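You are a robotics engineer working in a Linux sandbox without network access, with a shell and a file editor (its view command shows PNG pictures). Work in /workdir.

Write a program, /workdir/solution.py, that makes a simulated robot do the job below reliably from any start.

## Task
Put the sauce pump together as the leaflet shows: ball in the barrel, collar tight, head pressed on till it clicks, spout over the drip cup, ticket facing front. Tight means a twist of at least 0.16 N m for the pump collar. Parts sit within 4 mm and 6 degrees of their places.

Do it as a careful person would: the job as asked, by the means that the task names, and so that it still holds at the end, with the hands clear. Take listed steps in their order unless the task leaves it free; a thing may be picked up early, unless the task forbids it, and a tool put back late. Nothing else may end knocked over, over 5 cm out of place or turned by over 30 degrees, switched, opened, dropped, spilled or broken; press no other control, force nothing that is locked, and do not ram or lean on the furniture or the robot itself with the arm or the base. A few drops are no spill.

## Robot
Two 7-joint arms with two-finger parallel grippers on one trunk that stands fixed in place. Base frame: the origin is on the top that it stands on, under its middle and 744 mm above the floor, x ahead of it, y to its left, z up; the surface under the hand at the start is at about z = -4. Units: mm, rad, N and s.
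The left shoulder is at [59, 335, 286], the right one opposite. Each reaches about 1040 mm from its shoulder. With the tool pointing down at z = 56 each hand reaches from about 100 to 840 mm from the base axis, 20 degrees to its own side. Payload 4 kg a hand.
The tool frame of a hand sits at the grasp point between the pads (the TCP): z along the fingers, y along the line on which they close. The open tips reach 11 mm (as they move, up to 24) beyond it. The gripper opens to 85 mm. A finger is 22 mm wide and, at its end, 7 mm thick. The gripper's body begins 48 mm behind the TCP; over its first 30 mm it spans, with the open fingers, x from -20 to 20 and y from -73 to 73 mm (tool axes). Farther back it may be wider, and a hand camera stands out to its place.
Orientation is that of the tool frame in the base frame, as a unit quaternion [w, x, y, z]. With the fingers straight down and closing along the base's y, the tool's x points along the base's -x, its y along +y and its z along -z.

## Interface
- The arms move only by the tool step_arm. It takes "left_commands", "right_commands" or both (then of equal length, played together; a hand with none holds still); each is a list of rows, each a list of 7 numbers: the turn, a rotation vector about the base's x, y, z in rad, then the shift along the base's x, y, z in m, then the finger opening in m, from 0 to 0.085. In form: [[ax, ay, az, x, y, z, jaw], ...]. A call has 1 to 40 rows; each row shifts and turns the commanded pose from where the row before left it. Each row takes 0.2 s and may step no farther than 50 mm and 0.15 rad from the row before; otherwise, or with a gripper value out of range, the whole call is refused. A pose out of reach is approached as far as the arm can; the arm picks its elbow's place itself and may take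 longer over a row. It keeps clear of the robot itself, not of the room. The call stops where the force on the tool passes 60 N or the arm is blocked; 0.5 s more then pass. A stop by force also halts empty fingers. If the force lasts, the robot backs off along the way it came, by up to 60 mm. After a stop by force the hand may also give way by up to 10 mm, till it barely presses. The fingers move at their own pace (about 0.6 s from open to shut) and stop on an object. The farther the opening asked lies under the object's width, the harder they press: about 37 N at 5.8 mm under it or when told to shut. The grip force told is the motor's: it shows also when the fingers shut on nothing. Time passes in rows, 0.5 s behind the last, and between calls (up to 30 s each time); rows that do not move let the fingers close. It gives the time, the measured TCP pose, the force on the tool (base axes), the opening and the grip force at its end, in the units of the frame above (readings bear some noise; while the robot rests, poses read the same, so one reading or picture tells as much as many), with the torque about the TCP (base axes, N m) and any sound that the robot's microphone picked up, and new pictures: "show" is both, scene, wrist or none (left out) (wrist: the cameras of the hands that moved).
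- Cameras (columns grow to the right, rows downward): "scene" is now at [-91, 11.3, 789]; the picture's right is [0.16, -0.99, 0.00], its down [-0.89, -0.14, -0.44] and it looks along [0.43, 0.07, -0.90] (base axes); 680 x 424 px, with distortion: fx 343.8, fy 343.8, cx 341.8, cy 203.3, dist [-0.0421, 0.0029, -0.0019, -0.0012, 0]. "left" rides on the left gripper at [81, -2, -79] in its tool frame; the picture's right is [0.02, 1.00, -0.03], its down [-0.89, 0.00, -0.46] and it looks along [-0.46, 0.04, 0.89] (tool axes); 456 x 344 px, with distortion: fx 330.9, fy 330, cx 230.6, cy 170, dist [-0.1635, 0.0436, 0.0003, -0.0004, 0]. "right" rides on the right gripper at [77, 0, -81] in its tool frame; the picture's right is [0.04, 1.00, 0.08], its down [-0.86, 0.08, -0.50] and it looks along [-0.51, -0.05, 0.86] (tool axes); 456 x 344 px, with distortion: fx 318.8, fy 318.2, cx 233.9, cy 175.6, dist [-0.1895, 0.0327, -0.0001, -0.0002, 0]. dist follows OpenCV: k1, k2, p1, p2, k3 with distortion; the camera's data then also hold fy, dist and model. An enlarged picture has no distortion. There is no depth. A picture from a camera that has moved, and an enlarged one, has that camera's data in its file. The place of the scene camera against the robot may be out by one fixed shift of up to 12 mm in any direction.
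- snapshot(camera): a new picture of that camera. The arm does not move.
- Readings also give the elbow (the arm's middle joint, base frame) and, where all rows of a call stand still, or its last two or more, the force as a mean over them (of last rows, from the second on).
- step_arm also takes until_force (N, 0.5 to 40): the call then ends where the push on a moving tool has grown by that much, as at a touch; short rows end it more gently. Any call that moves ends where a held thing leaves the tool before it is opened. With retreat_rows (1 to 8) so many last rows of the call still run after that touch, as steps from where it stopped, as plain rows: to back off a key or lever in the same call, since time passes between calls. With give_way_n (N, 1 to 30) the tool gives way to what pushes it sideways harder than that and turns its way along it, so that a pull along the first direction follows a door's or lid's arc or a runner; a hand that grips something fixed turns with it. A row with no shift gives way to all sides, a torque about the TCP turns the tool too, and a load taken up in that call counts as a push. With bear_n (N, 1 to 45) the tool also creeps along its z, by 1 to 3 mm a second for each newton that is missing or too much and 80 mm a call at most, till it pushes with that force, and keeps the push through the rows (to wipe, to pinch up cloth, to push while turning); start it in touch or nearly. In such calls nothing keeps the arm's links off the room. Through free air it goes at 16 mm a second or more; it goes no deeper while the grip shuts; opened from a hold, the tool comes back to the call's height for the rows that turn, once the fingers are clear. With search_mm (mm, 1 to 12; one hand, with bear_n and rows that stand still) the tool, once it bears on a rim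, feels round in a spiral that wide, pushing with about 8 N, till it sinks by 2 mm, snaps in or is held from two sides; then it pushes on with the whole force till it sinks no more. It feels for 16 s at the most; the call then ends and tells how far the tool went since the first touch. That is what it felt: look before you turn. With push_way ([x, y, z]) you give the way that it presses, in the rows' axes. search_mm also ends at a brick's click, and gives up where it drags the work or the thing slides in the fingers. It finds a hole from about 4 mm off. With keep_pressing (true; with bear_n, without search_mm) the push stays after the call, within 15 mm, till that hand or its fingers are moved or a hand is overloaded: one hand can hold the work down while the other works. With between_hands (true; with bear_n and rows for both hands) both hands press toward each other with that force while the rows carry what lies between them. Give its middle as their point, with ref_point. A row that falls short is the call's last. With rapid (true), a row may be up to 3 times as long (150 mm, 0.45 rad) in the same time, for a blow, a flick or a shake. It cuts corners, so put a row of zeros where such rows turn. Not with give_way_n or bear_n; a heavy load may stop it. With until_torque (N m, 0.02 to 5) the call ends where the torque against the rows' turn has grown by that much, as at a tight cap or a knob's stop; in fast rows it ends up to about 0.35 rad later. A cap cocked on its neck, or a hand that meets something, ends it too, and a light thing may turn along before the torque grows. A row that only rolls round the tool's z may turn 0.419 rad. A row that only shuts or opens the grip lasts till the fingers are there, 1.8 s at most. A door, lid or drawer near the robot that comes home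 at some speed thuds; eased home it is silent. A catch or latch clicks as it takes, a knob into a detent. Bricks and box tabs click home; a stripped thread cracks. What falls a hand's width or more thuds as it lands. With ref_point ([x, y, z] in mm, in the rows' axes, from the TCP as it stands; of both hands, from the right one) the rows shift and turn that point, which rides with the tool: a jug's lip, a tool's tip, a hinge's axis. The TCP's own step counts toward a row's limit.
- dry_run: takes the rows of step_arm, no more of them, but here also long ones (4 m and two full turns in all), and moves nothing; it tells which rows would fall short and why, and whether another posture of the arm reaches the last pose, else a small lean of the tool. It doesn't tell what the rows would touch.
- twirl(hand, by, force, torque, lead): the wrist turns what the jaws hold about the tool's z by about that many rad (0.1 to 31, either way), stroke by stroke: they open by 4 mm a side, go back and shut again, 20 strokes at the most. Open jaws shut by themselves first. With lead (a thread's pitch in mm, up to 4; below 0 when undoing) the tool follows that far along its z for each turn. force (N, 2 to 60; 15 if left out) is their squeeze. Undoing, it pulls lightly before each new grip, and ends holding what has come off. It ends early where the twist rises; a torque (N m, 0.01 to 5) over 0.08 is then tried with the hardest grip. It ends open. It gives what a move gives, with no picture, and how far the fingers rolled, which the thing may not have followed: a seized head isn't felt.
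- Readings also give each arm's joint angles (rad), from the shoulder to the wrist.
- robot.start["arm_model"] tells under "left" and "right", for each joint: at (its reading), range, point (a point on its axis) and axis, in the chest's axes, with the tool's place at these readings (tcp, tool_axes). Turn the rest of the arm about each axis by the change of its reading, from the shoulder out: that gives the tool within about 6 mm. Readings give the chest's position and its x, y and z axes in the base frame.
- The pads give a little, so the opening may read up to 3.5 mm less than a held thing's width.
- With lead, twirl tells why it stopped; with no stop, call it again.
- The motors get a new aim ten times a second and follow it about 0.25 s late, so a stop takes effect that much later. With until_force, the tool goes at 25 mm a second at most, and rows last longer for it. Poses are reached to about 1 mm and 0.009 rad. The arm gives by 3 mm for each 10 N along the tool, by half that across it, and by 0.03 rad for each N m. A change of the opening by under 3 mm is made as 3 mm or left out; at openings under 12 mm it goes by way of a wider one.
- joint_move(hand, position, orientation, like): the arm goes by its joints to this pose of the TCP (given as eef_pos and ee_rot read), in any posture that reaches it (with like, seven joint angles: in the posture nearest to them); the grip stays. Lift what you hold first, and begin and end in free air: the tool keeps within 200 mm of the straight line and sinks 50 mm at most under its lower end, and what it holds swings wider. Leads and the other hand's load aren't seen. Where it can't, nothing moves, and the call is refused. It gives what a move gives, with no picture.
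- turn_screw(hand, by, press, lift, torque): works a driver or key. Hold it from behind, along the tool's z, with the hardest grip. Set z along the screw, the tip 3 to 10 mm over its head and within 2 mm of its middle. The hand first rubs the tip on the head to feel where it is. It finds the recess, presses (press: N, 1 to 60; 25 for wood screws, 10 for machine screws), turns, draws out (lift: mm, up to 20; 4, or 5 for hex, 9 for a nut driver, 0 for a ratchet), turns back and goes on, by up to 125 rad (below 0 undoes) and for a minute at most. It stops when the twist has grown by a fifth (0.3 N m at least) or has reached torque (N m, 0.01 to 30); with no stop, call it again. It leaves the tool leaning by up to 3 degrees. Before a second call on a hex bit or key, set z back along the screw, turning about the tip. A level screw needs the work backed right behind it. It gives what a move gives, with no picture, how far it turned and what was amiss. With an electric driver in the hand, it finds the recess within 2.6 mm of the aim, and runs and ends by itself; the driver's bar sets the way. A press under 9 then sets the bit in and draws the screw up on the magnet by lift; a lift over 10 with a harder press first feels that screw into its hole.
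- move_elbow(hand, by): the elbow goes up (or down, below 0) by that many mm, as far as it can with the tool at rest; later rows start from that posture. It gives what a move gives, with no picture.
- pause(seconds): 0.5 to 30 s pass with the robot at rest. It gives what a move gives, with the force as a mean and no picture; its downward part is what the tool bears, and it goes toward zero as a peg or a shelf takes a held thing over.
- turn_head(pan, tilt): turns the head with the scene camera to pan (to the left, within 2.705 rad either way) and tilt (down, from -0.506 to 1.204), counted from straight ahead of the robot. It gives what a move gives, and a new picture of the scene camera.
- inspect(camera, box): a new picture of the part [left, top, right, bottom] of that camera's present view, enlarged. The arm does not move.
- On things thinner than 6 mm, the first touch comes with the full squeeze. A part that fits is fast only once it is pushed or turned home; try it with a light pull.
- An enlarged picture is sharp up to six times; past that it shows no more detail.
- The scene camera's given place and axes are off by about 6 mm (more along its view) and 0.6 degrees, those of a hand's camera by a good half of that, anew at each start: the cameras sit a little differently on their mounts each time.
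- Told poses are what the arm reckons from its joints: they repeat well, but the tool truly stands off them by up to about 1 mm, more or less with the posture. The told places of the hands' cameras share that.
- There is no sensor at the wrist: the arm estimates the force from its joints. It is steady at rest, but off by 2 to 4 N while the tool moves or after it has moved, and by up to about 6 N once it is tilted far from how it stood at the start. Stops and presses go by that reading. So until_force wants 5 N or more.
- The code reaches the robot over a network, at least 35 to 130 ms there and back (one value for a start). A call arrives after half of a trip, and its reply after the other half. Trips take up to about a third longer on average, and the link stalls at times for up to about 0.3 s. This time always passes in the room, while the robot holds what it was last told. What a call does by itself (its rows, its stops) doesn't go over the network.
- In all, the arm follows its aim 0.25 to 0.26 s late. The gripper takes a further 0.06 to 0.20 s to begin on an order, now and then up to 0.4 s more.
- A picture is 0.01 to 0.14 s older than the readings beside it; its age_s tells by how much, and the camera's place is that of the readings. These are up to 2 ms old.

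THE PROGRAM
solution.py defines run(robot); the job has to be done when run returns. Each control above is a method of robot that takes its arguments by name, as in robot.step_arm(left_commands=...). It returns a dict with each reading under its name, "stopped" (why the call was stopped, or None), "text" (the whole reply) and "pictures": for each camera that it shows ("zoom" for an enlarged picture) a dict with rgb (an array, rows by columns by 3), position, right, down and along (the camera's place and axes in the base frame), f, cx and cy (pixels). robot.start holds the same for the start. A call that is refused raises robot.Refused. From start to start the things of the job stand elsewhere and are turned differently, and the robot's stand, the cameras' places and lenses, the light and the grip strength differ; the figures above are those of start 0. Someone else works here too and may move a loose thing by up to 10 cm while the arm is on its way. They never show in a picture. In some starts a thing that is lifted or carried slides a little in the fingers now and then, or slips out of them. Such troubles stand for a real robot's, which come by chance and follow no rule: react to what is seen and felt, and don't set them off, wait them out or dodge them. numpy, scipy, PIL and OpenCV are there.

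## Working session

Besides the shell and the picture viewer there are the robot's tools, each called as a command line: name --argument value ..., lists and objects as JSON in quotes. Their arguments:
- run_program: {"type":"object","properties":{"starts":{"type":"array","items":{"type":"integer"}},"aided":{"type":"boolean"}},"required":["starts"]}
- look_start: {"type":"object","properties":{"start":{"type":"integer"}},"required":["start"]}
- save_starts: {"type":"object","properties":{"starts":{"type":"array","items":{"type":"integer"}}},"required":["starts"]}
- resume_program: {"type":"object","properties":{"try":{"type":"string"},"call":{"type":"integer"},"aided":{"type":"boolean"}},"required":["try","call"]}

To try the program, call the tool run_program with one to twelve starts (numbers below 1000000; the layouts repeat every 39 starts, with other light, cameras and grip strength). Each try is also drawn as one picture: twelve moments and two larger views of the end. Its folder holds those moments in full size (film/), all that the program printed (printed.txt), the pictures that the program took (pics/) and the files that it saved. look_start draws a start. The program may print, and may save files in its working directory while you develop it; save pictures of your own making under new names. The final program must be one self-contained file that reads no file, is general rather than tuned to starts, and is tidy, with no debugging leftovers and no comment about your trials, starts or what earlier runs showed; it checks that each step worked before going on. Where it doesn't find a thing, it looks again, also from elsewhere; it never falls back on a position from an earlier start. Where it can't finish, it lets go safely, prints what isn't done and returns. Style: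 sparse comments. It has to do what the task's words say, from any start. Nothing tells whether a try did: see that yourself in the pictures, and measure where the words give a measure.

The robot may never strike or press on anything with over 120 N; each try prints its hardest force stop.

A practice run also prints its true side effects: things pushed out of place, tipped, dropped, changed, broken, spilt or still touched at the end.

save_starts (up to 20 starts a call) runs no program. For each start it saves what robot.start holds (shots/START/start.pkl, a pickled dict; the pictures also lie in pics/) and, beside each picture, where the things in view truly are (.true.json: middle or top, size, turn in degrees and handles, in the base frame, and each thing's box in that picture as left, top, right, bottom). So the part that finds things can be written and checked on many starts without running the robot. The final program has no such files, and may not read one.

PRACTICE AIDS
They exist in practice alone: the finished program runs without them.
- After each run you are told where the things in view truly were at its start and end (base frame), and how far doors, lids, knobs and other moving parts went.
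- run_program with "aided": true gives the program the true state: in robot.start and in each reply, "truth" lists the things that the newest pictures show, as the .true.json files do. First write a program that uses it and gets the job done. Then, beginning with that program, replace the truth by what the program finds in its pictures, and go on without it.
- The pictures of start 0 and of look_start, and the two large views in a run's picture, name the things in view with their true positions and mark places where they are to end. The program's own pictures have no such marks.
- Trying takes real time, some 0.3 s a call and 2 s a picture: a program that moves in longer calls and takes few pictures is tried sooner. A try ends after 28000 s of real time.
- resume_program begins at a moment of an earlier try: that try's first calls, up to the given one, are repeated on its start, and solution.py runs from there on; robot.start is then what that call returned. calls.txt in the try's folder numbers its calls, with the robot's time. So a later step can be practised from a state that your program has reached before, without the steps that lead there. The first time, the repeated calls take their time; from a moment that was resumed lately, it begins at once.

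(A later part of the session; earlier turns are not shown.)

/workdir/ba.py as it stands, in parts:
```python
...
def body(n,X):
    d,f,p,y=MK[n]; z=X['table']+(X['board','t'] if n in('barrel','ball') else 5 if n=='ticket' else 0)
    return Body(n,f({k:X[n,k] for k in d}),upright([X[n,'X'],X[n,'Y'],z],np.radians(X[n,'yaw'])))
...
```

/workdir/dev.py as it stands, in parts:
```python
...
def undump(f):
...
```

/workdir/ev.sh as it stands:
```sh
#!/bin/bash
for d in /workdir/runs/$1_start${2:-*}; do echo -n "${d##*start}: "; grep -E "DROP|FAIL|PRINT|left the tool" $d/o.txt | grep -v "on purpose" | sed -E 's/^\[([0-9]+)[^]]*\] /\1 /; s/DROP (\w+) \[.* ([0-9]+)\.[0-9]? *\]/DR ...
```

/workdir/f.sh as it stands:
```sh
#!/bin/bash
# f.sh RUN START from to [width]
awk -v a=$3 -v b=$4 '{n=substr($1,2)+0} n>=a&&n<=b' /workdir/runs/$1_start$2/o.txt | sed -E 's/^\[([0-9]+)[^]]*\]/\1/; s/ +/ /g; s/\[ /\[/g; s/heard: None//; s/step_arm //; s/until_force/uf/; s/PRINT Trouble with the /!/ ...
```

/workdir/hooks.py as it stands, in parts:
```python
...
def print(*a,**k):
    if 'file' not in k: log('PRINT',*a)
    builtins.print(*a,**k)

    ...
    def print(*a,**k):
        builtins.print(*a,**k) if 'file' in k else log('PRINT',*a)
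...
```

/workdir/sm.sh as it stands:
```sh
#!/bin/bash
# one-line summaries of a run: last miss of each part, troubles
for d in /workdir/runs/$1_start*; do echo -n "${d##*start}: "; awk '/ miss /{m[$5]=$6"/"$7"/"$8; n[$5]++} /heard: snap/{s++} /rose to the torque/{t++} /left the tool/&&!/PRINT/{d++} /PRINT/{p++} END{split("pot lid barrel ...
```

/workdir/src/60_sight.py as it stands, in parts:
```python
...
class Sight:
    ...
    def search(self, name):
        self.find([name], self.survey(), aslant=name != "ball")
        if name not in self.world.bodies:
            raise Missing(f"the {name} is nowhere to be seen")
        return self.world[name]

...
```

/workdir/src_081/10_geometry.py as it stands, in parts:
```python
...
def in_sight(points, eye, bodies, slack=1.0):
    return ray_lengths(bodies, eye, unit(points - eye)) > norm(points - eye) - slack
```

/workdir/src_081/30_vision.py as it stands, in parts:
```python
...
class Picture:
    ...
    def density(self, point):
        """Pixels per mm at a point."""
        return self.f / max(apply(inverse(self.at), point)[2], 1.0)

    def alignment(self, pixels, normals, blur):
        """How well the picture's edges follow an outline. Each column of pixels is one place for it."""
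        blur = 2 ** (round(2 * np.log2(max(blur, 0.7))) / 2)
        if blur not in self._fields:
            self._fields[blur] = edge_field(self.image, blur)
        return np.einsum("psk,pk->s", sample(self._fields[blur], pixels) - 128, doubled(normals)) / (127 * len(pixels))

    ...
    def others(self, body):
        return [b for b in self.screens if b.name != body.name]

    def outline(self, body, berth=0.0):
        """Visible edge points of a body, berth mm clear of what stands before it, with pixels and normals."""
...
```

View /workdir/v/a.png

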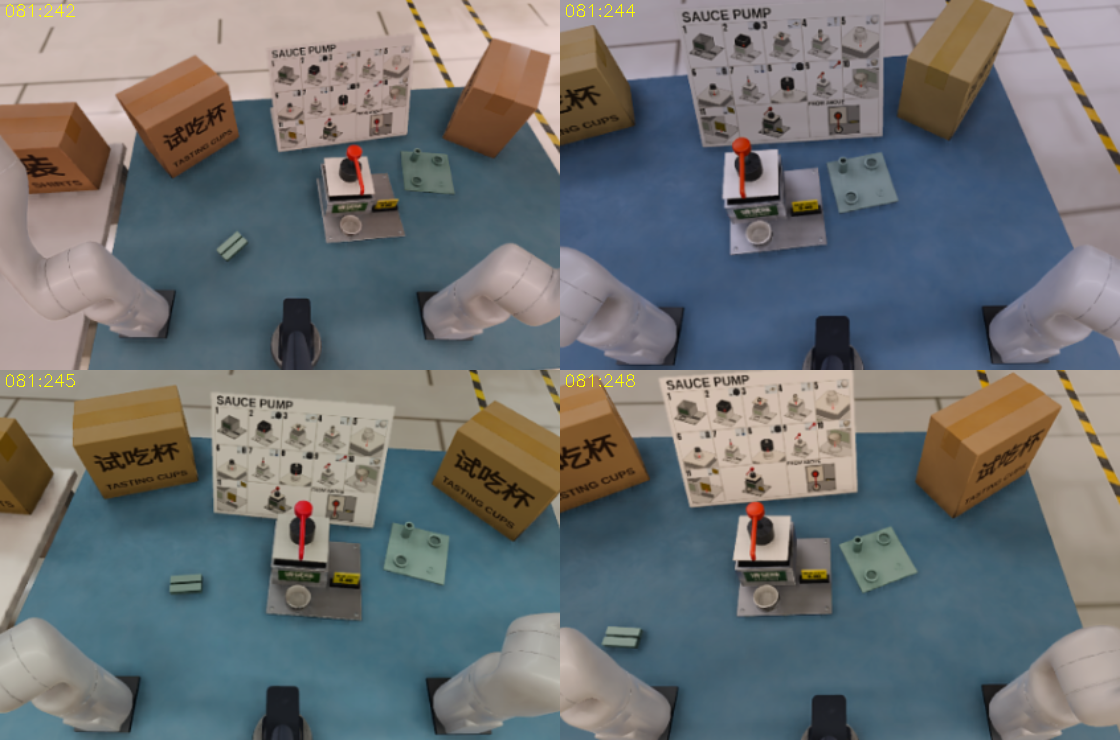

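run_program --starts '[250,251,252,253,254,255,256,257]'

```text
start 250: the program ran to its end; ended at 896 s after 588 calls; force stops 0; side effects: none; picture: runs/082_start250/film.png
truly, at the start (base frame, mm): square sauce pot middle [305.0, 122.0, 42.0], turned -56.0 degrees; sauce pot lid middle [-11.0, 137.0, 6.0], turned 69.0 degrees; pump barrel middle [376.0, -289.0, 62.0], turned -131.0 degrees; pump spring middle [92.0, -159.0, 9.0], turned 142.0 degrees; pump plunger middle [286.0, -133.0, 31.0], turned 57.0 degrees; drip cup middle [155.0, -274.0, 5.0], turned -99.0 degrees; oyster sauce ticket middle [243.0, 287.0, 20.0], turned 48.0 degrees; pump collar middle [154.0, -375.0, 7.0], turned -6.0 degrees; pump head middle [251.0, -462.0, 5.0], turned -79.0 degrees; leaflet middle [559.0, -15.0, 119.0], turned -99.0 degrees; tasting cups carton middle [498.0, -541.0, 92.0], turned -119.0 degrees; draining board middle [326.0, -342.0, 14.0], turned -82.0 degrees
truly, at the end (base frame, mm): square sauce pot middle [304.0, -57.0, 48.0], turned -5.0 degrees; sauce pot lid middle [305.0, -58.0, 106.0], turned 86.0 degrees; pump plunger middle [304.0, -58.0, 150.0], turned 95.0 degrees; drip cup middle [141.0, -278.0, 5.0], turned -89.0 degrees; oyster sauce ticket middle [243.0, 287.0, 20.0], turned 48.0 degrees; pump collar middle [305.0, -58.0, 124.0], turned -68.0 degrees; pump head middle [272.0, -85.0, 184.0], turned -49.0 degrees; tasting cups carton middle [498.0, -541.0, 92.0], turned -119.0 degrees; child shirts carton middle [521.0, 742.0, 90.0], turned -96.0 degrees; draining board middle [326.0, -342.0, 14.0], turned -82.0 degrees
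Trouble with the cup: it slipped out of the fingers.
Trouble with the cup: the fingers did not get hold of the cup.
Trouble with the cup: the fingers did not get hold of the cup.
Trouble with the cup: the fingers did not get hold of the cup.
Trouble with the cup: the fingers did not get hold of the cup.
Stopped: the cup could not be put in its place. Not done: cup, ticket.

start 251: the program ran to its end; ended at 587 s after 492 calls; force stops 0; side effects: none; picture: runs/082_start251/film.png
truly, at the start (base frame, mm): square sauce pot middle [325.0, 196.0, 43.0], turned 13.0 degrees; sauce pot lid middle [163.0, 176.0, 7.0], turned -9.0 degrees; pump barrel middle [415.0, -187.0, 62.0], turned 73.0 degrees; valve ball middle [355.0, -253.0, 5.0], turned -108.0 degrees; pump spring middle [347.0, 81.0, 10.0], turned -4.0 degrees; pump plunger middle [556.0, -283.0, 26.0], turned 36.0 degrees; drip cup middle [178.0, -195.0, 6.0], turned -78.0 degrees; oyster sauce ticket middle [267.0, 358.0, 20.0], turned 31.0 degrees; pump collar middle [192.0, -109.0, 8.0], turned -61.0 degrees; pump head middle [363.0, -377.0, 6.0], turned -81.0 degrees; draining board middle [383.0, -244.0, 15.0], turned -85.0 degrees; leaflet middle [630.0, 3.0, 135.0], turned -91.0 degrees; tasting cups carton middle [606.0, -468.0, 93.0], turned -96.0 degrees
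truly, at the end (base frame, mm): square sauce pot middle [357.0, -4.0, 48.0], turned -4.0 degrees; sauce pot lid middle [357.0, -4.0, 106.0], turned -2.0 degrees; pump barrel middle [357.0, -5.0, 72.0], turned 67.0 degrees; valve ball middle [357.0, -5.0, 74.0], turned -40.0 degrees; pump spring middle [358.0, -5.0, 100.0], turned -13.0 degrees; pump plunger middle [357.0, -5.0, 150.0], turned 31.0 degrees; drip cup middle [264.0, -2.0, 11.0], turned 40.0 degrees; oyster sauce ticket middle [307.0, -102.0, 22.0], turned -92.0 degrees; pump collar middle [357.0, -4.0, 124.0], turned -130.0 degrees; pump head middle [316.0, -4.0, 187.0], turned -92.0 degrees; ticket rest middle [267.0, 358.0, 1.0], turned -149.0 degrees

start 252: the program ran to its end; ended at 636 s after 587 calls; force stops 0; side effects: none; picture: runs/082_start252/film.png
truly, at the start (base frame, mm): square sauce pot middle [335.0, 325.0, 41.0], turned -37.0 degrees; sauce pot lid middle [389.0, 497.0, 6.0], turned 19.0 degrees; pump barrel middle [414.0, -76.0, 60.0], turned 16.0 degrees; valve ball middle [306.0, -155.0, 4.0], turned -148.0 degrees; pump spring middle [104.0, 149.0, 9.0], turned 132.0 degrees; pump plunger middle [331.0, 20.0, 25.0], turned 75.0 degrees; drip cup middle [105.0, -11.0, 5.0], turned 98.0 degrees; pump collar middle [199.0, -150.0, 7.0], turned -72.0 degrees; pump head middle [375.0, -233.0, 5.0], turned -121.0 degrees; leaflet middle [559.0, 94.0, 134.0], turned -91.0 degrees; tasting cups carton middle [510.0, 622.0, 100.0], turned -69.0 degrees; draining board middle [360.0, -111.0, 14.0], turned -89.0 degrees; tasting cups carton middle [636.0, -294.0, 100.0], turned -87.0 degrees
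truly, at the end (base frame, mm): square sauce pot middle [304.0, 168.0, 47.0], turned -87.0 degrees; sauce pot lid middle [304.0, 168.0, 104.0], turned -176.0 degrees; pump plunger middle [304.0, 168.0, 146.0], turned 77.0 degrees; drip cup middle [214.0, 160.0, 10.0], turned -93.0 degrees; oyster sauce ticket middle [266.0, 68.0, 21.0], turned -85.0 degrees; pump collar middle [304.0, 168.0, 121.0], turned -8.0 degrees; pump head middle [264.0, 164.0, 183.0], turned -85.0 degrees; tasting cups carton middle [510.0, 622.0, 100.0], turned -69.0 degrees; ticket rest middle [115.0, 415.0, 0.0], turned -87.0 degrees
Trouble with the lid: it slipped out of the fingers.

start 253: the program ran to its end; ended at 687 s after 522 calls; force stops 0; side effects: none; picture: runs/082_start253/film.png
truly, at the start (base frame, mm): square sauce pot middle [356.0, 499.0, 46.0], turned -153.0 degrees; sauce pot lid middle [205.0, 279.0, 11.0], turned -61.0 degrees; pump barrel middle [426.0, -112.0, 65.0], turned 159.0 degrees; valve ball middle [347.0, -133.0, 9.0], turned 66.0 degrees; pump spring middle [355.0, -18.0, 14.0], turned 153.0 degrees; pump plunger middle [401.0, -21.0, 30.0], turned -53.0 degrees; drip cup middle [243.0, -65.0, 9.0], turned -54.0 degrees; oyster sauce ticket middle [185.0, 445.0, 24.0], turned 91.0 degrees; pump collar middle [144.0, -192.0, 12.0], turned 13.0 degrees; pump head middle [209.0, -293.0, 10.0], turned 111.0 degrees; draining board middle [386.0, -129.0, 18.0], turned -91.0 degrees; leaflet middle [524.0, 216.0, 120.0], turned -91.0 degrees; tasting cups carton middle [586.0, -330.0, 102.0], turned -89.0 degrees
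truly, at the end (base frame, mm): square sauce pot middle [277.0, 133.0, 52.0], turned 2.0 degrees; sauce pot lid middle [277.0, 133.0, 109.0], turned -86.0 degrees; pump barrel middle [277.0, 134.0, 75.0], turned 161.0 degrees; valve ball middle [278.0, 134.0, 77.0], turned 44.0 degrees; pump spring middle [279.0, 134.0, 102.0], turned 162.0 degrees; pump plunger middle [277.0, 134.0, 152.0], turned -50.0 degrees; drip cup middle [186.0, 125.0, 15.0], turned 116.0 degrees; oyster sauce ticket middle [238.0, 31.0, 26.0], turned -86.0 degrees; pump collar middle [277.0, 133.0, 127.0], turned 107.0 degrees; pump head middle [237.0, 131.0, 188.0], turned -86.0 degrees; tasting cups carton middle [494.0, 588.0, 102.0], turned -65.0 degrees; ticket rest middle [185.0, 445.0, 4.0], turned -89.0 degrees

start 254: the program ran to its end; ended at 557 s after 488 calls; force stops 0; side effects: none; picture: runs/082_start254/film.png
truly, at the start (base frame, mm): square sauce pot middle [479.0, 381.0, 48.0], turned -83.0 degrees; sauce pot lid middle [196.0, 407.0, 12.0], turned -153.0 degrees; pump barrel middle [474.0, -83.0, 67.0], turned 22.0 degrees; valve ball middle [397.0, -153.0, 10.0], turned -9.0 degrees; pump spring middle [284.0, 192.0, 21.0], turned -54.0 degrees; pump plunger middle [92.0, -175.0, 31.0], turned -83.0 degrees; drip cup middle [271.0, -113.0, 10.0], turned -75.0 degrees; oyster sauce ticket middle [323.0, 412.0, 25.0], turned 91.0 degrees; pump collar middle [140.0, -50.0, 13.0], turned 98.0 degrees; pump head middle [449.0, -232.0, 11.0], turned -110.0 degrees; draining board middle [456.0, -119.0, 20.0], turned -92.0 degrees; leaflet middle [644.0, 54.0, 126.0], turned -92.0 degrees; tasting cups carton middle [673.0, -341.0,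 95.0], turned -93.0 degrees; tasting cups carton middle [637.0, 600.0, 95.0], turned -32.0 degrees; ticket rest middle [323.0, 412.0, 5.0], turned -89.0 degrees
truly, at the end (base frame, mm): square sauce pot middle [391.0, 153.0, 53.0], turned 177.0 degrees; sauce pot lid middle [390.0, 154.0, 112.0], turned 176.0 degrees; pump plunger middle [390.0, 154.0, 156.0], turned -29.0 degrees; drip cup middle [298.0, 155.0, 16.0], turned 89.0 degrees; oyster sauce ticket middle [341.0, 54.0, 27.0], turned -91.0 degrees; pump collar middle [390.0, 154.0, 130.0], turned -73.0 degrees; pump head middle [349.0, 155.0, 194.0], turned -91.0 degrees; ticket rest middle [323.0, 412.0, 5.0], turned -89.0 degrees

start 255: the program ran to its end; ended at 1325 s after 735 calls; force stops 0; side effects: none; picture: runs/082_start255/film.png
truly, at the start (base frame, mm): square sauce pot middle [465.0, 469.0, 50.0], turned 156.0 degrees; sauce pot lid middle [244.0, 372.0, 14.0], turned -97.0 degrees; pump barrel middle [452.0, -38.0, 69.0], turned -67.0 degrees; valve ball middle [380.0, -38.0, 12.0], turned 155.0 degrees; pump spring middle [327.0, -178.0, 17.0], turned 169.0 degrees; pump plunger middle [208.0, 142.0, 33.0], turned -129.0 degrees; drip cup middle [244.0, -76.0, 12.0], turned 146.0 degrees; oyster sauce ticket middle [371.0, 565.0, 27.0], turned 77.0 degrees; pump collar middle [251.0, 50.0, 15.0], turned -142.0 degrees; pump head middle [240.0, -192.0, 13.0], turned -102.0 degrees; leaflet middle [652.0, 217.0, 132.0], turned -97.0 degrees; draining board middle [409.0, -29.0, 22.0], turned -110.0 degrees; ticket rest middle [371.0, 565.0, 7.0], turned -103.0 degrees; tasting cups carton middle [613.0, -294.0, 107.0], turned -97.0 degrees
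truly, at the end (base frame, mm): square sauce pot middle [398.0, 213.0, 55.0], turned 83.0 degrees; sauce pot lid middle [399.0, 212.0, 114.0], turned -8.0 degrees; pump plunger middle [399.0, 212.0, 158.0], turned -40.0 degrees; drip cup middle [305.0, 223.0, 18.0], turned -40.0 degrees; oyster sauce ticket middle [341.0, 119.0, 29.0], turned -96.0 degrees; pump collar middle [399.0, 212.0, 132.0], turned 138.0 degrees; pump head middle [358.0, 216.0, 195.0], turned -96.0 degrees; ticket rest middle [371.0, 565.0, 7.0], turned -103.0 degrees
Trouble with the head: the lid does not sit on the pot.
Trouble with the head: the lid does not sit on the pot.

start 256: the program ran to its end; ended at 532 s after 457 calls; force stops 0; side effects: none; picture: runs/082_start256/film.png
truly, at the start (base frame, mm): square sauce pot middle [275.0, 337.0, 41.0], turned -160.0 degrees; sauce pot lid middle [466.0, 495.0, 6.0], turned 48.0 degrees; pump barrel middle [495.0, -73.0, 60.0], turned 8.0 degrees; valve ball middle [404.0, -143.0, 4.0], turned -122.0 degrees; pump spring middle [401.0, -11.0, 9.0], turned 67.0 degrees; pump plunger middle [350.0, -61.0, 25.0], turned -113.0 degrees; drip cup middle [171.0, -153.0, 4.0], turned -44.0 degrees; oyster sauce ticket middle [244.0, 455.0, 19.0], turned 137.0 degrees; pump collar middle [198.0, 43.0, 7.0], turned -87.0 degrees; pump head middle [366.0, -220.0, 5.0], turned 62.0 degrees; leaflet middle [547.0, 181.0, 118.0], turned -86.0 degrees; draining board middle [461.0, -118.0, 14.0], turned -97.0 degrees; tasting cups carton middle [604.0, -332.0, 96.0], turned -123.0 degrees; ticket rest middle [244.0, 455.0, 0.0], turned -43.0 degrees
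truly, at the end (base frame, mm): square sauce pot middle [371.0, 142.0, 47.0], turned 177.0 degrees; sauce pot lid middle [371.0, 141.0, 104.0], turned -3.0 degrees; pump barrel middle [371.0, 140.0, 70.0], turned 4.0 degrees; pump spring middle [371.0, 139.0, 98.0], turned 55.0 degrees; pump plunger middle [371.0, 140.0, 147.0], turned -119.0 degrees; drip cup middle [280.0, 143.0, 10.0], turned 46.0 degrees; oyster sauce ticket middle [324.0, 45.0, 21.0], turned -91.0 degrees; pump collar middle [371.0, 141.0, 122.0], turned 112.0 degrees; pump head middle [331.0, 141.0, 184.0], turned -91.0 degrees; ticket rest middle [244.0, 455.0, 0.0], turned -43.0 degrees

start 257: the program ran to its end; ended at 625 s after 531 calls; force stops 0; side effects: none; picture: runs/082_start257/film.png
truly, at the start (base frame, mm): square sauce pot middle [357.0, 353.0, 44.0], turned -71.0 degrees; sauce pot lid middle [210.0, 309.0, 9.0], turned 95.0 degrees; pump barrel middle [440.0, -80.0, 64.0], turned 25.0 degrees; valve ball middle [383.0, -111.0, 7.0], turned -72.0 degrees; pump spring middle [293.0, -101.0, 11.0], turned -57.0 degrees; pump plunger middle [410.0, -174.0, 28.0], turned -2.0 degrees; drip cup middle [186.0, -94.0, 7.0], turned -130.0 degrees; oyster sauce ticket middle [412.0, 493.0, 22.0], turned 80.0 degrees; pump collar middle [203.0, -25.0, 10.0], turned -91.0 degrees; pump head middle [368.0, -254.0, 8.0], turned -86.0 degrees; draining board middle [417.0, -92.0, 16.0], turned -85.0 degrees; tasting cups carton middle [628.0, -285.0, 93.0], turned -126.0 degrees; leaflet middle [618.0, 223.0, 122.0], turned -83.0 degrees; ticket rest middle [412.0, 493.0, 2.0], turned -100.0 degrees
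truly, at the end (base frame, mm): square sauce pot middle [356.0, 151.0, 50.0], turned -89.0 degrees; sauce pot lid middle [357.0, 151.0, 109.0], turned 91.0 degrees; pump barrel middle [357.0, 151.0, 74.0], turned 26.0 degrees; valve ball middle [356.0, 151.0, 76.0], turned -21.0 degrees; pump plunger middle [357.0, 151.0, 153.0], turned -3.0 degrees; drip cup middle [262.0, 145.0, 13.0], turned 9.0 degrees; oyster sauce ticket middle [314.0, 50.0, 24.0], turned -87.0 degrees; pump collar middle [357.0, 151.0, 127.0], turned -56.0 degrees; pump head middle [316.0, 149.0, 190.0], turned -87.0 degrees; ticket rest middle [412.0, 493.0, 2.0], turned -100.0 degrees; tasting cups carton middle [591.0, 610.0, 93.0], turned -98.0 degrees
```

```bash
cd /workdir && ./sm.sh 082 | grep -E "^25[05]"; ./ev.sh 082 250; ./ev.sh 082 255; n=$(grep -m1 "STEP cup" runs/082_start250/o.txt | sed -E 's/\[([0-9]+).*/\1/'); ./f.sh 082 250 $n 600 150 | head -50
```

```text
250: pot2 1.3/-0.1/0.2 lid2 0.6/0.2/0.3 bar2 1.1/0.3/0.8 plu2 0.1/0.5/0.2 col3 0.4/-0.1/0.5 hea3 0.2/-0.1/1.7 cup5 4.1/1.6/9.8 tic0  snap1 tight1 drops1 prints6
255: pot2 1.2/0.4/0.2 lid2 0.7/0.9/0.3 bar2 0.7/0.2/0.2 plu2 0.7/0.3/0.2 col7 5.4/1.0/4.0 hea4 0.6/1.5/1.1 cup3 1.2/0.3/0.2 tic3 1.4/0.2/0.5 snap1 tight1 drops0 prints2
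250: 468  SLIP|468 it slipped out of fingers.|4x 500 fingers did not get hold of cup.|584 PRINT Stopped: cup could not be put in its place. Not done: cup, ticket.|
255: 2x 505 lid does not sit on pot.|
452 m59 head 0.75 s0.78/0.80@1.0 l0.68/0.69@1.0 r0.89/0.91@1.0 at [261.8 -56.5 186.8] tilt 1.7
452 miss head 0.2 -0.1 1.7
452 STEP cup
452 miss cup 230.5 -4.8 0.2
453 plan cup 16.7r left cost 15.8 grip 5.7 tilt 36 roll 1.3
464 m60 cup 0.80 s0.83/0.85@0.7 l0.79/0.87@1.0 r0.81/0.85@0.9 at [156.3 -273.6 6.2] tilt 0.1
466 left {'uf': 8.0} pos [161.6, -273.7, 27.2] F [0.3, 2.0, 2.4] open 64.8 stop: 
468 left {} pos [161.5, -273.2, 58.7] F [1.4, 2.2, 1.3] open 44.8 stop: stopped in row 4 (left hand): the held thing left the tool; the comman 
468 !cup: it slipped out of the fingers.
470 m61 cup 0.72 s0.72/0.72@1.0 at [203.9 -48.4 10.5] tilt 1.4
470 miss cup 5.7 -0.4 1.4
470 plan cup 47.8r left cost 21.8 grip 7.7 tilt 37 roll -0.8
476 m62 cup 0.08 l0.07/0.07@0.8 r0.14/0.16@0.8 at [209. -50.9 11. ] tilt 1.5
482 m63 cup 0.33 l0.65/0.66@0.9 r0.14/0.16@0.8 at [211.9 -48.1 10.9] tilt 2.4
482 plan cup 46.4r left cost 26.4 grip 7.7 tilt 36 roll -1.1
488 m64 cup 0.12 l0.15/0.16@1.0 r0.10/0.11@0.9 at [216.7 -51.5 11.4] tilt 2.7
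495 m65 cup 0.28 s0.14/0.14@0.1 l0.61/0.65@0.9 r0.12/0.13@0.9 at [213.1 -48.5 12. ] tilt 4.0
497 left {'uf': 8.0} pos [207.9, -49.8, 33.1] F [-2.5, -0.1, -0.4] open 85.1 stop: 
500 !cup: the fingers did not get hold of the cup.
502 m66 cup 0.15 l0.20/0.22@1.0 r0.10/0.12@0.9 at [212.3 -45.3 12.3] tilt 4.4
509 m67 cup 0.30 s0.61/0.61@0.2 l0.67/0.68@0.9 r0.10/0.11@0.9 at [212.9 -48.3 11.7] tilt 3.4
509 miss cup 3.7 0.6 3.4
510 plan cup 46.9r left cost 47.3 grip 18.0 tilt 54 roll 2.4
515 m68 cup 0.24 l0.30/0.30@1.0 r0.20/0.21@0.9 at [207.7 -52.4 11.8] tilt 5.0
521 m69 cup 0.37 l0.74/0.74@0.9 r0.16/0.17@0.9 at [212.3 -48.7 11.8] tilt 4.3
523 left {'uf': 8.0} pos [201.0, -57.6, 31.1] F [-3.0, 1.2, -1.8] open 85.7 stop: 
526 !cup: the fingers did not get hold of the cup.
528 m70 cup 0.23 l0.26/0.26@1.0 r0.20/0.22@0.9 at [207.8 -52.1 12.2] tilt 7.2
535 m71 cup 0.29 s0.51/0.51@0.1 l0.58/0.59@0.9 r0.15/0.16@0.9 at [213.1 -48.5 11.9] tilt 5.1
535 miss cup 3.7 0.8 5.1
536 plan cup 45.8r left cost 49.6 grip 14.7 tilt 44 roll -0.8
543 m72 cup 0.14 s0.39/0.40@0.2 l0.12/0.13@0.9 r0.25/0.26@0.9 at [209.9 -53.1 12.9] tilt 6.8
550 m73 cup 0.36 s0.54/0.54@0.1 l0.62/0.62@0.9 r0.24/0.26@0.9 at [213.4 -48.8 11.8] tilt 7.9
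552 left {'uf': 8.0} pos [204.4, -56.1, 33.4] F [-4.8, 0.0, -1.1] open 86.0 stop: 
555 !cup: the fingers did not get hold of the cup.
558 m74 cup 0.25 s0.35/0.36@0.1 l0.23/0.25@1.0 r0.35/0.37@1.0 at [208.7 -50.7 14. ] tilt 10.7
565 m75 cup 0.46 s0.58/0.58@0.2 l0.72/0.73@0.9 r0.35/0.37@1.0 at [213.5 -49.6 13.1] tilt 9.8
565 miss cup 4.1 1.6 9.8
566 plan cup 47.1r left cost 65.4 grip 11.9 tilt 33 roll -1.0
572 m76 cup 0.14 l0.10/0.11@1.0 r0.36/0.38@1.0 at [211.3 -51.6 14.4] tilt 11.9
579 m77 cup 0.44 s0.57/0.57@0.1 l0.63/0.64@0.9 r0.36/0.38@1.0 at [213.4 -49.5 13.9] tilt 10.6
581 left {'uf': 8.0} pos [203.6, -52.6, 34.8] F [-0.3, 1.8, -1.3] open 85.1 stop: 
584 !cup: the fingers did not get hold of the cup.
584 PRINT Stopped: the cup could not be put in its place. Not done: cup, ticket.
588 END maxrss 337 cpu 336
```

```bash
cd /workdir && python3 mv.py k=0.7 082:250:61,63,75; sed -n 1,200p src/30_vision.py | grep -n "def \|^class " 
```

```text
3:class Lens:
6:    def __init__(self, name, data):
10:    def pixels(self, at, points):
20:    def covers(self, at, points, border=4):
25:def told_pose(data):
30:def stitched(overview, tiles):
48:def sample(image, pixels):
54:def slopes(planes, smoothing, blur):
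67:def edge_field(image, blur, floor=2.0):
74:def doubled(normals):
78:def ramp(values, zero, one):
82:def speckle(light, density):
88:def paint_rules(image, density, casts):
96:    def typical(values, where, otherwise):
111:    def slope():
131:class Picture:
134:    def __init__(self, data, lens, robot=(), subjects=None, focus=None):
145:    def at(self):
149:    def eye(self):
152:    def project(self, points):
156:    def rays(self, pixels):
160:    def on_level(self, pixels, z):
164:    def inside(self, pixels, border=3):
167:    def density(self, point):
171:    def alignment(self, pixels, normals, blur):
179:    def rules(self):
182:    def paint(self, name):
188:    def shows(self, body):
191:    def others(self, body):
194:    def outline(self, body, berth=0.0):
```

View /workdir/v/a.png

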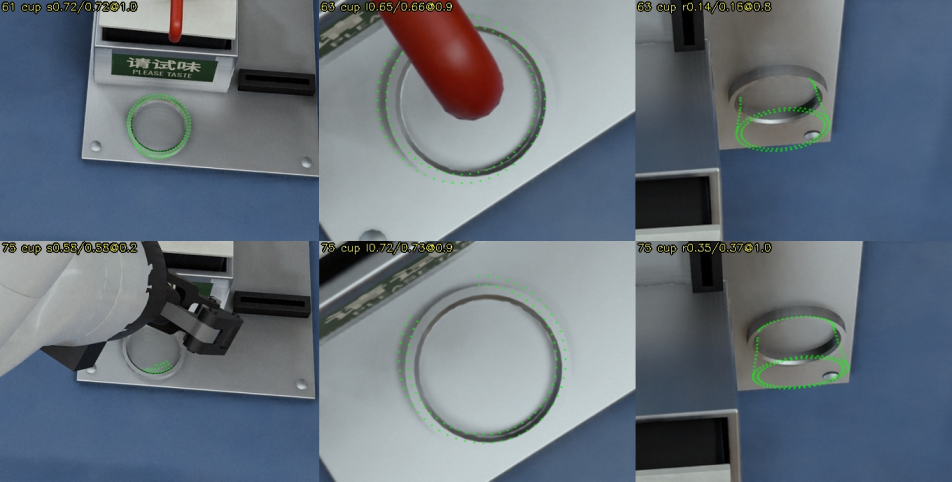

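```bash
cd /workdir && sed -n 186,285p src/30_vision.py; grep -n "def joined" -A6 src/10_geometry.py; grep -n "^class Body" -A22 src/10_geometry.py
```

```text
        return self._paints[name]

    def shows(self, body):
        return self.subjects is None or body.name in self.subjects

    def others(self, body):
        return [b for b in self.screens if b.name != body.name]

    def outline(self, body, berth=0.0):
        """Visible edge points of a body, berth mm clear of what stands before it, with pixels and normals."""
        points, ways = body.edges(self.eye)
        pixels = self.project(points)
        along = self.project(points + 0.1 * ways) - pixels
        keep = self.inside(pixels) & (norm(along) > 0.02 * self.density(points.mean(0)))
        keep[keep] = in_sight(points[keep], self.eye, [body] + self.others(body))
        aside = berth * unit(np.cross(ways, points - self.eye))
        for beside in (points + aside, points - aside) if berth else ():
            keep[keep] = in_sight(beside[keep], self.eye, self.others(body), 8)
        return points[keep], pixels[keep], unit(along[keep])[:, ::-1] * (1, -1)

    def patches(self, body):
        """Pixels at which a body should show, and its paints there."""
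        corners = self.project(body.corners)
        low, high = np.maximum(corners.min(0), 0), np.minimum(corners.max(0), self.size - 1)
        pixels = low + np.stack(np.meshgrid(*[np.linspace(0.02, 0.98, 22)] * 2), -1).reshape(-1, 2) * (high - low)
        ways = self.rays(pixels)
        hits = body.hits(self.eye, ways)
        keep = self.inside(pixels, 0) & (hits.min(0) < ray_lengths(self.others(body), self.eye, ways))
        return pixels[keep], np.array([s.paint for s in body.solids])[hits.argmin(0)[keep]]

    def best_shift(self, body, span, blur, coloured=0.0):
        """The picture shift within span mm that matches the body best, and its score with colours given a weight."""
        points, pixels, normals = self.outline(body)
        if len(points) < 12:
            return np.zeros(2), 0.0
        density, skip = self.density(points.mean(0)), len(points) // 150 + 1
        step = max(blur * density, 1.0)
        run = steps(span * density, step)
        shifts = np.stack(np.meshgrid(run, run), -1).reshape(-1, 2)
        scores = self.alignment(pixels[::skip, None] + shifts, normals[::skip], 0.7 * step)
        if coloured:
            pixels, paints = self.patches(body)
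            matches = [sample(self.paint(paint), pixels[paints == paint][::2, None] + shifts)
                       for paint in self.rules if paint in paints]
            scores *= 1 + coloured * (np.vstack(matches).mean(0) - 1) if matches else 0
        return shifts[scores.argmax()], scores.max()

    def blank(self, image, body, grow=0):
        """Zeroes the pixels of an image that a body covers."""
        for solid in body.solids:
            points = body.point(apply(solid.at, solid.skin(40)))
            points = points[apply(inverse(self.at), points)[:, 2] > 40]
            if len(points):
                hull = cv2.convexHull(self.project(points).astype(np.int32))
                cv2.fillConvexPoly(image, hull, 0)
                cv2.polylines(image, [hull], True, 0, 1 + 2 * grow)

    def share_seen(self, body):
        points = body.edges(self.eye)[0]
        return len(self.outline(body)[0]) / max(in_sight(points, self.eye, [body]).sum(), 1)

    def score(self, body, blur=0.6, coloured=0.0):
        return self.best_shift(body, 0, blur, coloured)[1]

    def edge_offsets(self, pixels, normals, width):
        """Distance along each normal to the likeliest edge within about width pixels."""
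        half = int(np.ceil(2 * width)) + 4
        run = np.arange(-half, half + 1)
        along = normals[:, ::-1] * (1, -1)
        spots = (pixels[:, None, None] + run[:, None, None] * normals[:, None, None]
                 + np.array([-2.0, -1, 0, 1, 2])[:, None] * along[:, None, None])
        profile = sample(self.image, spots).mean(2)
        slope = 2 * (profile[:, 3:-1] - profile[:, 1:-3]) + profile[:, 4:] - profile[:, :-4]
        slope = norm(slope) / (8 * np.sqrt(3))
        before, peak, after, run = slope[:, :-2], slope[:, 1:-1], slope[:, 2:], run[3:-3]
        strength = peak ** 2 / (peak ** 2 + 2.5 ** 2)
        merit = strength * peak ** 0.3 * np.exp(-0.5 * (run / width) ** 2)
        merit *= (peak >= before) & (peak > after)
        best = np.arange(len(pixels)), merit.argmax(1)
        curve = np.maximum(2 * peak[best] - before[best] - after[best], 1e-6)
        offsets = run[best[1]] + np.clip(0.5 * (after[best] - before[best]) / curve, -0.5, 0.5)
        return offsets, strength[best] * (merit[best] > 0)

    def leverage(self, points, pixels, normals):
        """Pixels moved along the normals for each mm that the points move."""
        depth = apply(inverse(self.at), points)[:, 2:]
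        sideways = np.sum((pixels - self.centre) * normals, 1, keepdims=True)
        return np.c_[self.f * normals, -sideways] / depth @ self.at[:3, :3].T


def steps(half, step):
    return np.arange(-int(half / step), int(half / step) + 1) * step


def weights_of(pictures, body):
    weights = np.array([picture.share_seen(body) ** 2 * min(picture.density(body.middle), 4) for picture in pictures])
    return weights / max(weights.sum(), 1e-6)


def best_place(pictures, body, frame, spans, twist, step=1.25):
295:    def joined(self, other, at):
296-        """This body with another one's solids fixed to it at a pose in its own frame."""
297-        solids = [copy(solid) for solid in other.solids]
298-        for solid in solids:
299-            solid.at = at @ solid.at
300-        return Body(self.name, self.solids + solids, self.at, self.scale)
301-
282:class Body:
283-    """A named set of solids with a pose and a size factor."""
284-
285-    def __init__(self, name, solids, at=HERE, scale=1.0, hull=None):
286-        self.name, self.solids, self.at, self.scale = name, solids, at, scale
287-        self.hull = np.vstack([apply(s.at, s.skin(1e3)) for s in solids]) if hull is None else hull
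288-
289-    def moved(self, at, scale=None):
290-        return Body(self.name, self.solids, at, scale or self.scale, self.hull)
291-
292-    def resized(self, scale, about):
293-        return self.moved(shifted(self.at, (self.origin - about) * (scale / self.scale - 1)), scale)
294-
295-    def joined(self, other, at):
296-        """This body with another one's solids fixed to it at a pose in its own frame."""
297-        solids = [copy(solid) for solid in other.solids]
298-        for solid in solids:
299-            solid.at = at @ solid.at
300-        return Body(self.name, self.solids + solids, self.at, self.scale)
301-
302-    @property
303-    def origin(self):
304-        return self.at[:3, 3]
```

```bash
cd /workdir && sed -n 171,178p src/30_vision.py; cat > t47.py <<'EOF'
from dev import *
import glob,re,sys
from multiprocessing import Pool
def shows_through(pictures, body, blur):
    votes=[]
    for picture in pictures:
        stand=[b for b in picture.screens if b.name=='stand']
        if not stand: return None
        view=copy(picture); view.screens=picture.others(body)
        points,pixels,normals=view.outline(stand[0])
        hidden=~in_sight(points,picture.eye,[body])
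        if hidden.sum()>12:
            step=max(blur*picture.density(body.middle),1.0)
            votes.append((picture.lens.name[0],int(hidden.sum()),round(float(picture.alignment(pixels[hidden,None],normals[hidden],0.7*step)[0]),2)))
    return votes
jobs=[]
for d in sorted(glob.glob('runs/07[148]_start*')+glob.glob('runs/067_start*')+glob.glob('runs/08[12]_start*')):
    for l in open(d+'/o.txt'):
        m=re.search(r'\] m(\d+) cup ([-\d.]+) .*tilt ([\d.]+)',l)
        if m and float(m[2])>0.2: jobs.append((d,int(m[1]),float(m[2])))
def f(j):
    d,n,t=j
    try: P,B,R,L=undump(f'{d}/m/{n}.pkl')
    except Exception as e: return None
    v=shows_through(P,B[0],0.5)
    if v: return round(sum(a[1]*a[2] for a in v)/sum(a[1] for a in v),2),d[-12:],n,t,v
with Pool(8) as p: r=[x for x in p.map(f,jobs) if x]
print(len(r))
for x in sorted(r)[::-1][:26]: print(x)
EOF
python3 t47.py
```

```text
    def alignment(self, pixels, normals, blur):
        """How well the picture's edges follow an outline. Each column of pixels is one place for it."""
        blur = 2 ** (round(2 * np.log2(max(blur, 0.7))) / 2)
        if blur not in self._fields:
            self._fields[blur] = edge_field(self.image, blur)
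        return np.einsum("psk,pk->s", sample(self._fields[blur], pixels) - 128, doubled(normals)) / (127 * len(pixels))

    @cached_property
191
(0.83, '071_start174', 11, 0.32, [('s', 52, 0.81), ('l', 112, 0.72), ('r', 120, 0.94)])
(0.75, '082_start250', 69, 0.37, [('l', 133, 0.78), ('r', 80, 0.69)])
(0.75, '071_start174', 36, 0.52, [('s', 93, 0.76), ('l', 168, 0.87), ('r', 66, 0.45)])
(0.72, '082_start250', 77, 0.44, [('l', 125, 0.83), ('r', 89, 0.57)])
(0.72, '082_start250', 71, 0.29, [('l', 127, 0.79), ('r', 82, 0.6)])
(0.72, '071_start174', 10, 0.28, [('s', 102, 0.71), ('l', 90, 0.64), ('r', 122, 0.79)])
(0.71, '082_start252', 22, 0.63, [('s', 80, 0.71), ('l', 136, 0.63), ('r', 90, 0.84)])
(0.71, '082_start250', 73, 0.36, [('l', 123, 0.78), ('r', 88, 0.61)])
(0.71, '081_start246', 11, 0.53, [('s', 41, 0.68), ('l', 73, 0.63), ('r', 92, 0.79)])
(0.71, '071_start174', 23, 0.53, [('s', 45, 0.82), ('l', 65, 0.64)])
(0.7, '082_start255', 11, 0.57, [('s', 129, 0.73), ('l', 80, 0.61), ('r', 112, 0.73)])
(0.7, '074_start212', 129, 0.21, [('s', 121, 0.66), ('l', 75, 0.65), ('r', 105, 0.78)])
(0.7, '074_start203', 9, 0.57, [('s', 95, 0.68), ('l', 91, 0.77), ('r', 89, 0.64)])
(0.69, '082_start250', 75, 0.46, [('l', 124, 0.77), ('r', 94, 0.58)])
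(0.69, '074_start203', 59, 0.56, [('s', 38, 0.71), ('l', 107, 0.75), ('r', 76, 0.59)])
(0.69, '071_start174', 9, 0.66, [('s', 51, 0.73), ('l', 116, 0.68), ('r', 68, 0.69)])
(0.69, '071_start166', 58, 0.61, [('s', 87, 0.6), ('l', 131, 0.75), ('r', 68, 0.69)])
(0.68, '082_start250', 63, 0.33, [('l', 129, 0.72), ('r', 75, 0.61)])
(0.68, '067_start143', 9, 0.49, [('s', 98, 0.65), ('l', 73, 0.53), ('r', 113, 0.8)])
(0.67, '082_start254', 11, 0.49, [('s', 125, 0.66), ('l', 76, 0.55), ('r', 115, 0.75)])
(0.67, '082_start250', 67, 0.3, [('l', 127, 0.72), ('r', 78, 0.58)])
(0.67, '081_start244', 14, 0.24, [('s', 90, 0.57), ('l', 99, 0.8), ('r', 72, 0.62)])
(0.67, '074_start198', 75, 0.48, [('s', 38, 0.74), ('l', 13, 0.42), ('r', 27, 0.68)])
(0.67, '071_start174', 22, 0.64, [('s', 80, 0.74), ('l', 136, 0.71), ('r', 88, 0.56)])
(0.67, '071_start174', 21, 0.67, [('s', 15, 0.71), ('l', 20, 0.29), ('r', 46, 0.83)])
(0.67, '071_start166', 10, 0.56, [('s', 74, 0.67), ('l', 60, 0.65), ('r', 122, 0.69)])
```

```bash
cd /workdir && sed -i '$d' t47.py && cat >> t47.py <<'EOF'
print(np.histogram([x[0] for x in r],np.arange(-0.2,0.95,0.1))[0])
for x in sorted(r)[::-1]:
    if 0.3<x[0]<0.62: print(x)
print([x for x in r if x[1].endswith('250') and x[2]==61])
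EOF
python3 t47.py
```

```text
191
[ 4 37 33 11 29  8  1 15 40 12  1]
(0.61, '074_start212', 9, 0.56, [('s', 82, 0.59), ('l', 91, 0.6), ('r', 92, 0.63)])
(0.61, '067_start142', 10, 0.47, [('s', 53, 0.76), ('l', 61, 0.57), ('r', 82, 0.54)])
(0.6, '074_start219', 78, 0.3, [('s', 82, 0.57), ('l', 39, 0.34), ('r', 144, 0.68)])
(0.59, '074_start197', 127, 0.45, [('s', 95, 0.49), ('l', 133, 0.62), ('r', 69, 0.67)])
(0.59, '074_start197', 123, 0.29, [('s', 87, 0.4), ('l', 81, 0.5), ('r', 142, 0.75)])
(0.59, '067_start139', 9, 0.21, [('s', 127, 0.62), ('l', 57, 0.48), ('r', 115, 0.62)])
(0.58, '082_start250', 74, 0.25, [('s', 30, 0.47), ('l', 96, 0.48), ('r', 85, 0.74)])
(0.58, '074_start219', 70, 0.26, [('s', 134, 0.58), ('l', 49, 0.55), ('r', 63, 0.59)])
(0.58, '074_start206', 9, 0.43, [('s', 88, 0.62), ('l', 102, 0.58), ('r', 75, 0.54)])
(0.56, '074_start219', 80, 0.27, [('s', 107, 0.65), ('l', 104, 0.47), ('r', 106, 0.56)])
(0.56, '071_start172', 12, 0.43, [('s', 61, 0.19), ('r', 133, 0.73)])
(0.55, '074_start219', 74, 0.27, [('s', 108, 0.66), ('l', 103, 0.42), ('r', 107, 0.56)])
(0.55, '074_start197', 121, 0.29, [('s', 87, 0.37), ('l', 75, 0.45), ('r', 138, 0.71)])
(0.55, '074_start197', 119, 0.29, [('s', 87, 0.43), ('l', 75, 0.46), ('r', 136, 0.67)])
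(0.54, '071_start168', 9, 0.24, [('s', 147, 0.62), ('l', 66, 0.44), ('r', 111, 0.49)])
(0.53, '081_start245', 12, 0.41, [('s', 105, 0.44), ('l', 72, 0.46), ('r', 130, 0.64)])
(0.51, '074_start219', 10, 0.55, [('s', 74, 0.55), ('l', 65, 0.3), ('r', 58, 0.68)])
(0.47, '067_start140', 9, 0.53, [('s', 26, 0.66), ('l', 32, 0.31)])
(0.36, '074_start219', 87, 0.3, [('l', 53, 0.04), ('r', 172, 0.46)])
(0.34, '082_start251', 69, 0.61, [('s', 107, 0.58), ('l', 69, 0.12), ('r', 84, 0.2)])
(0.33, '074_start219', 86, 0.37, [('l', 53, -0.01), ('r', 172, 0.43)])
(0.33, '067_start136', 58, 0.64, [('s', 105, 0.62), ('l', 81, 0.18), ('r', 71, 0.06)])
(0.32, '081_start249', 66, 0.67, [('s', 91, 0.54), ('l', 83, 0.22), ('r', 71, 0.16)])
(0.32, '071_start172', 63, 0.66, [('s', 96, 0.6), ('l', 66, 0.18), ('r', 74, 0.08)])
(0.32, '067_start143', 64, 0.69, [('s', 97, 0.61), ('l', 68, 0.16), ('r', 76, 0.09)])
[(0.66, '082_start250', 61, 0.72, [('s', 161, 0.66)])]
```

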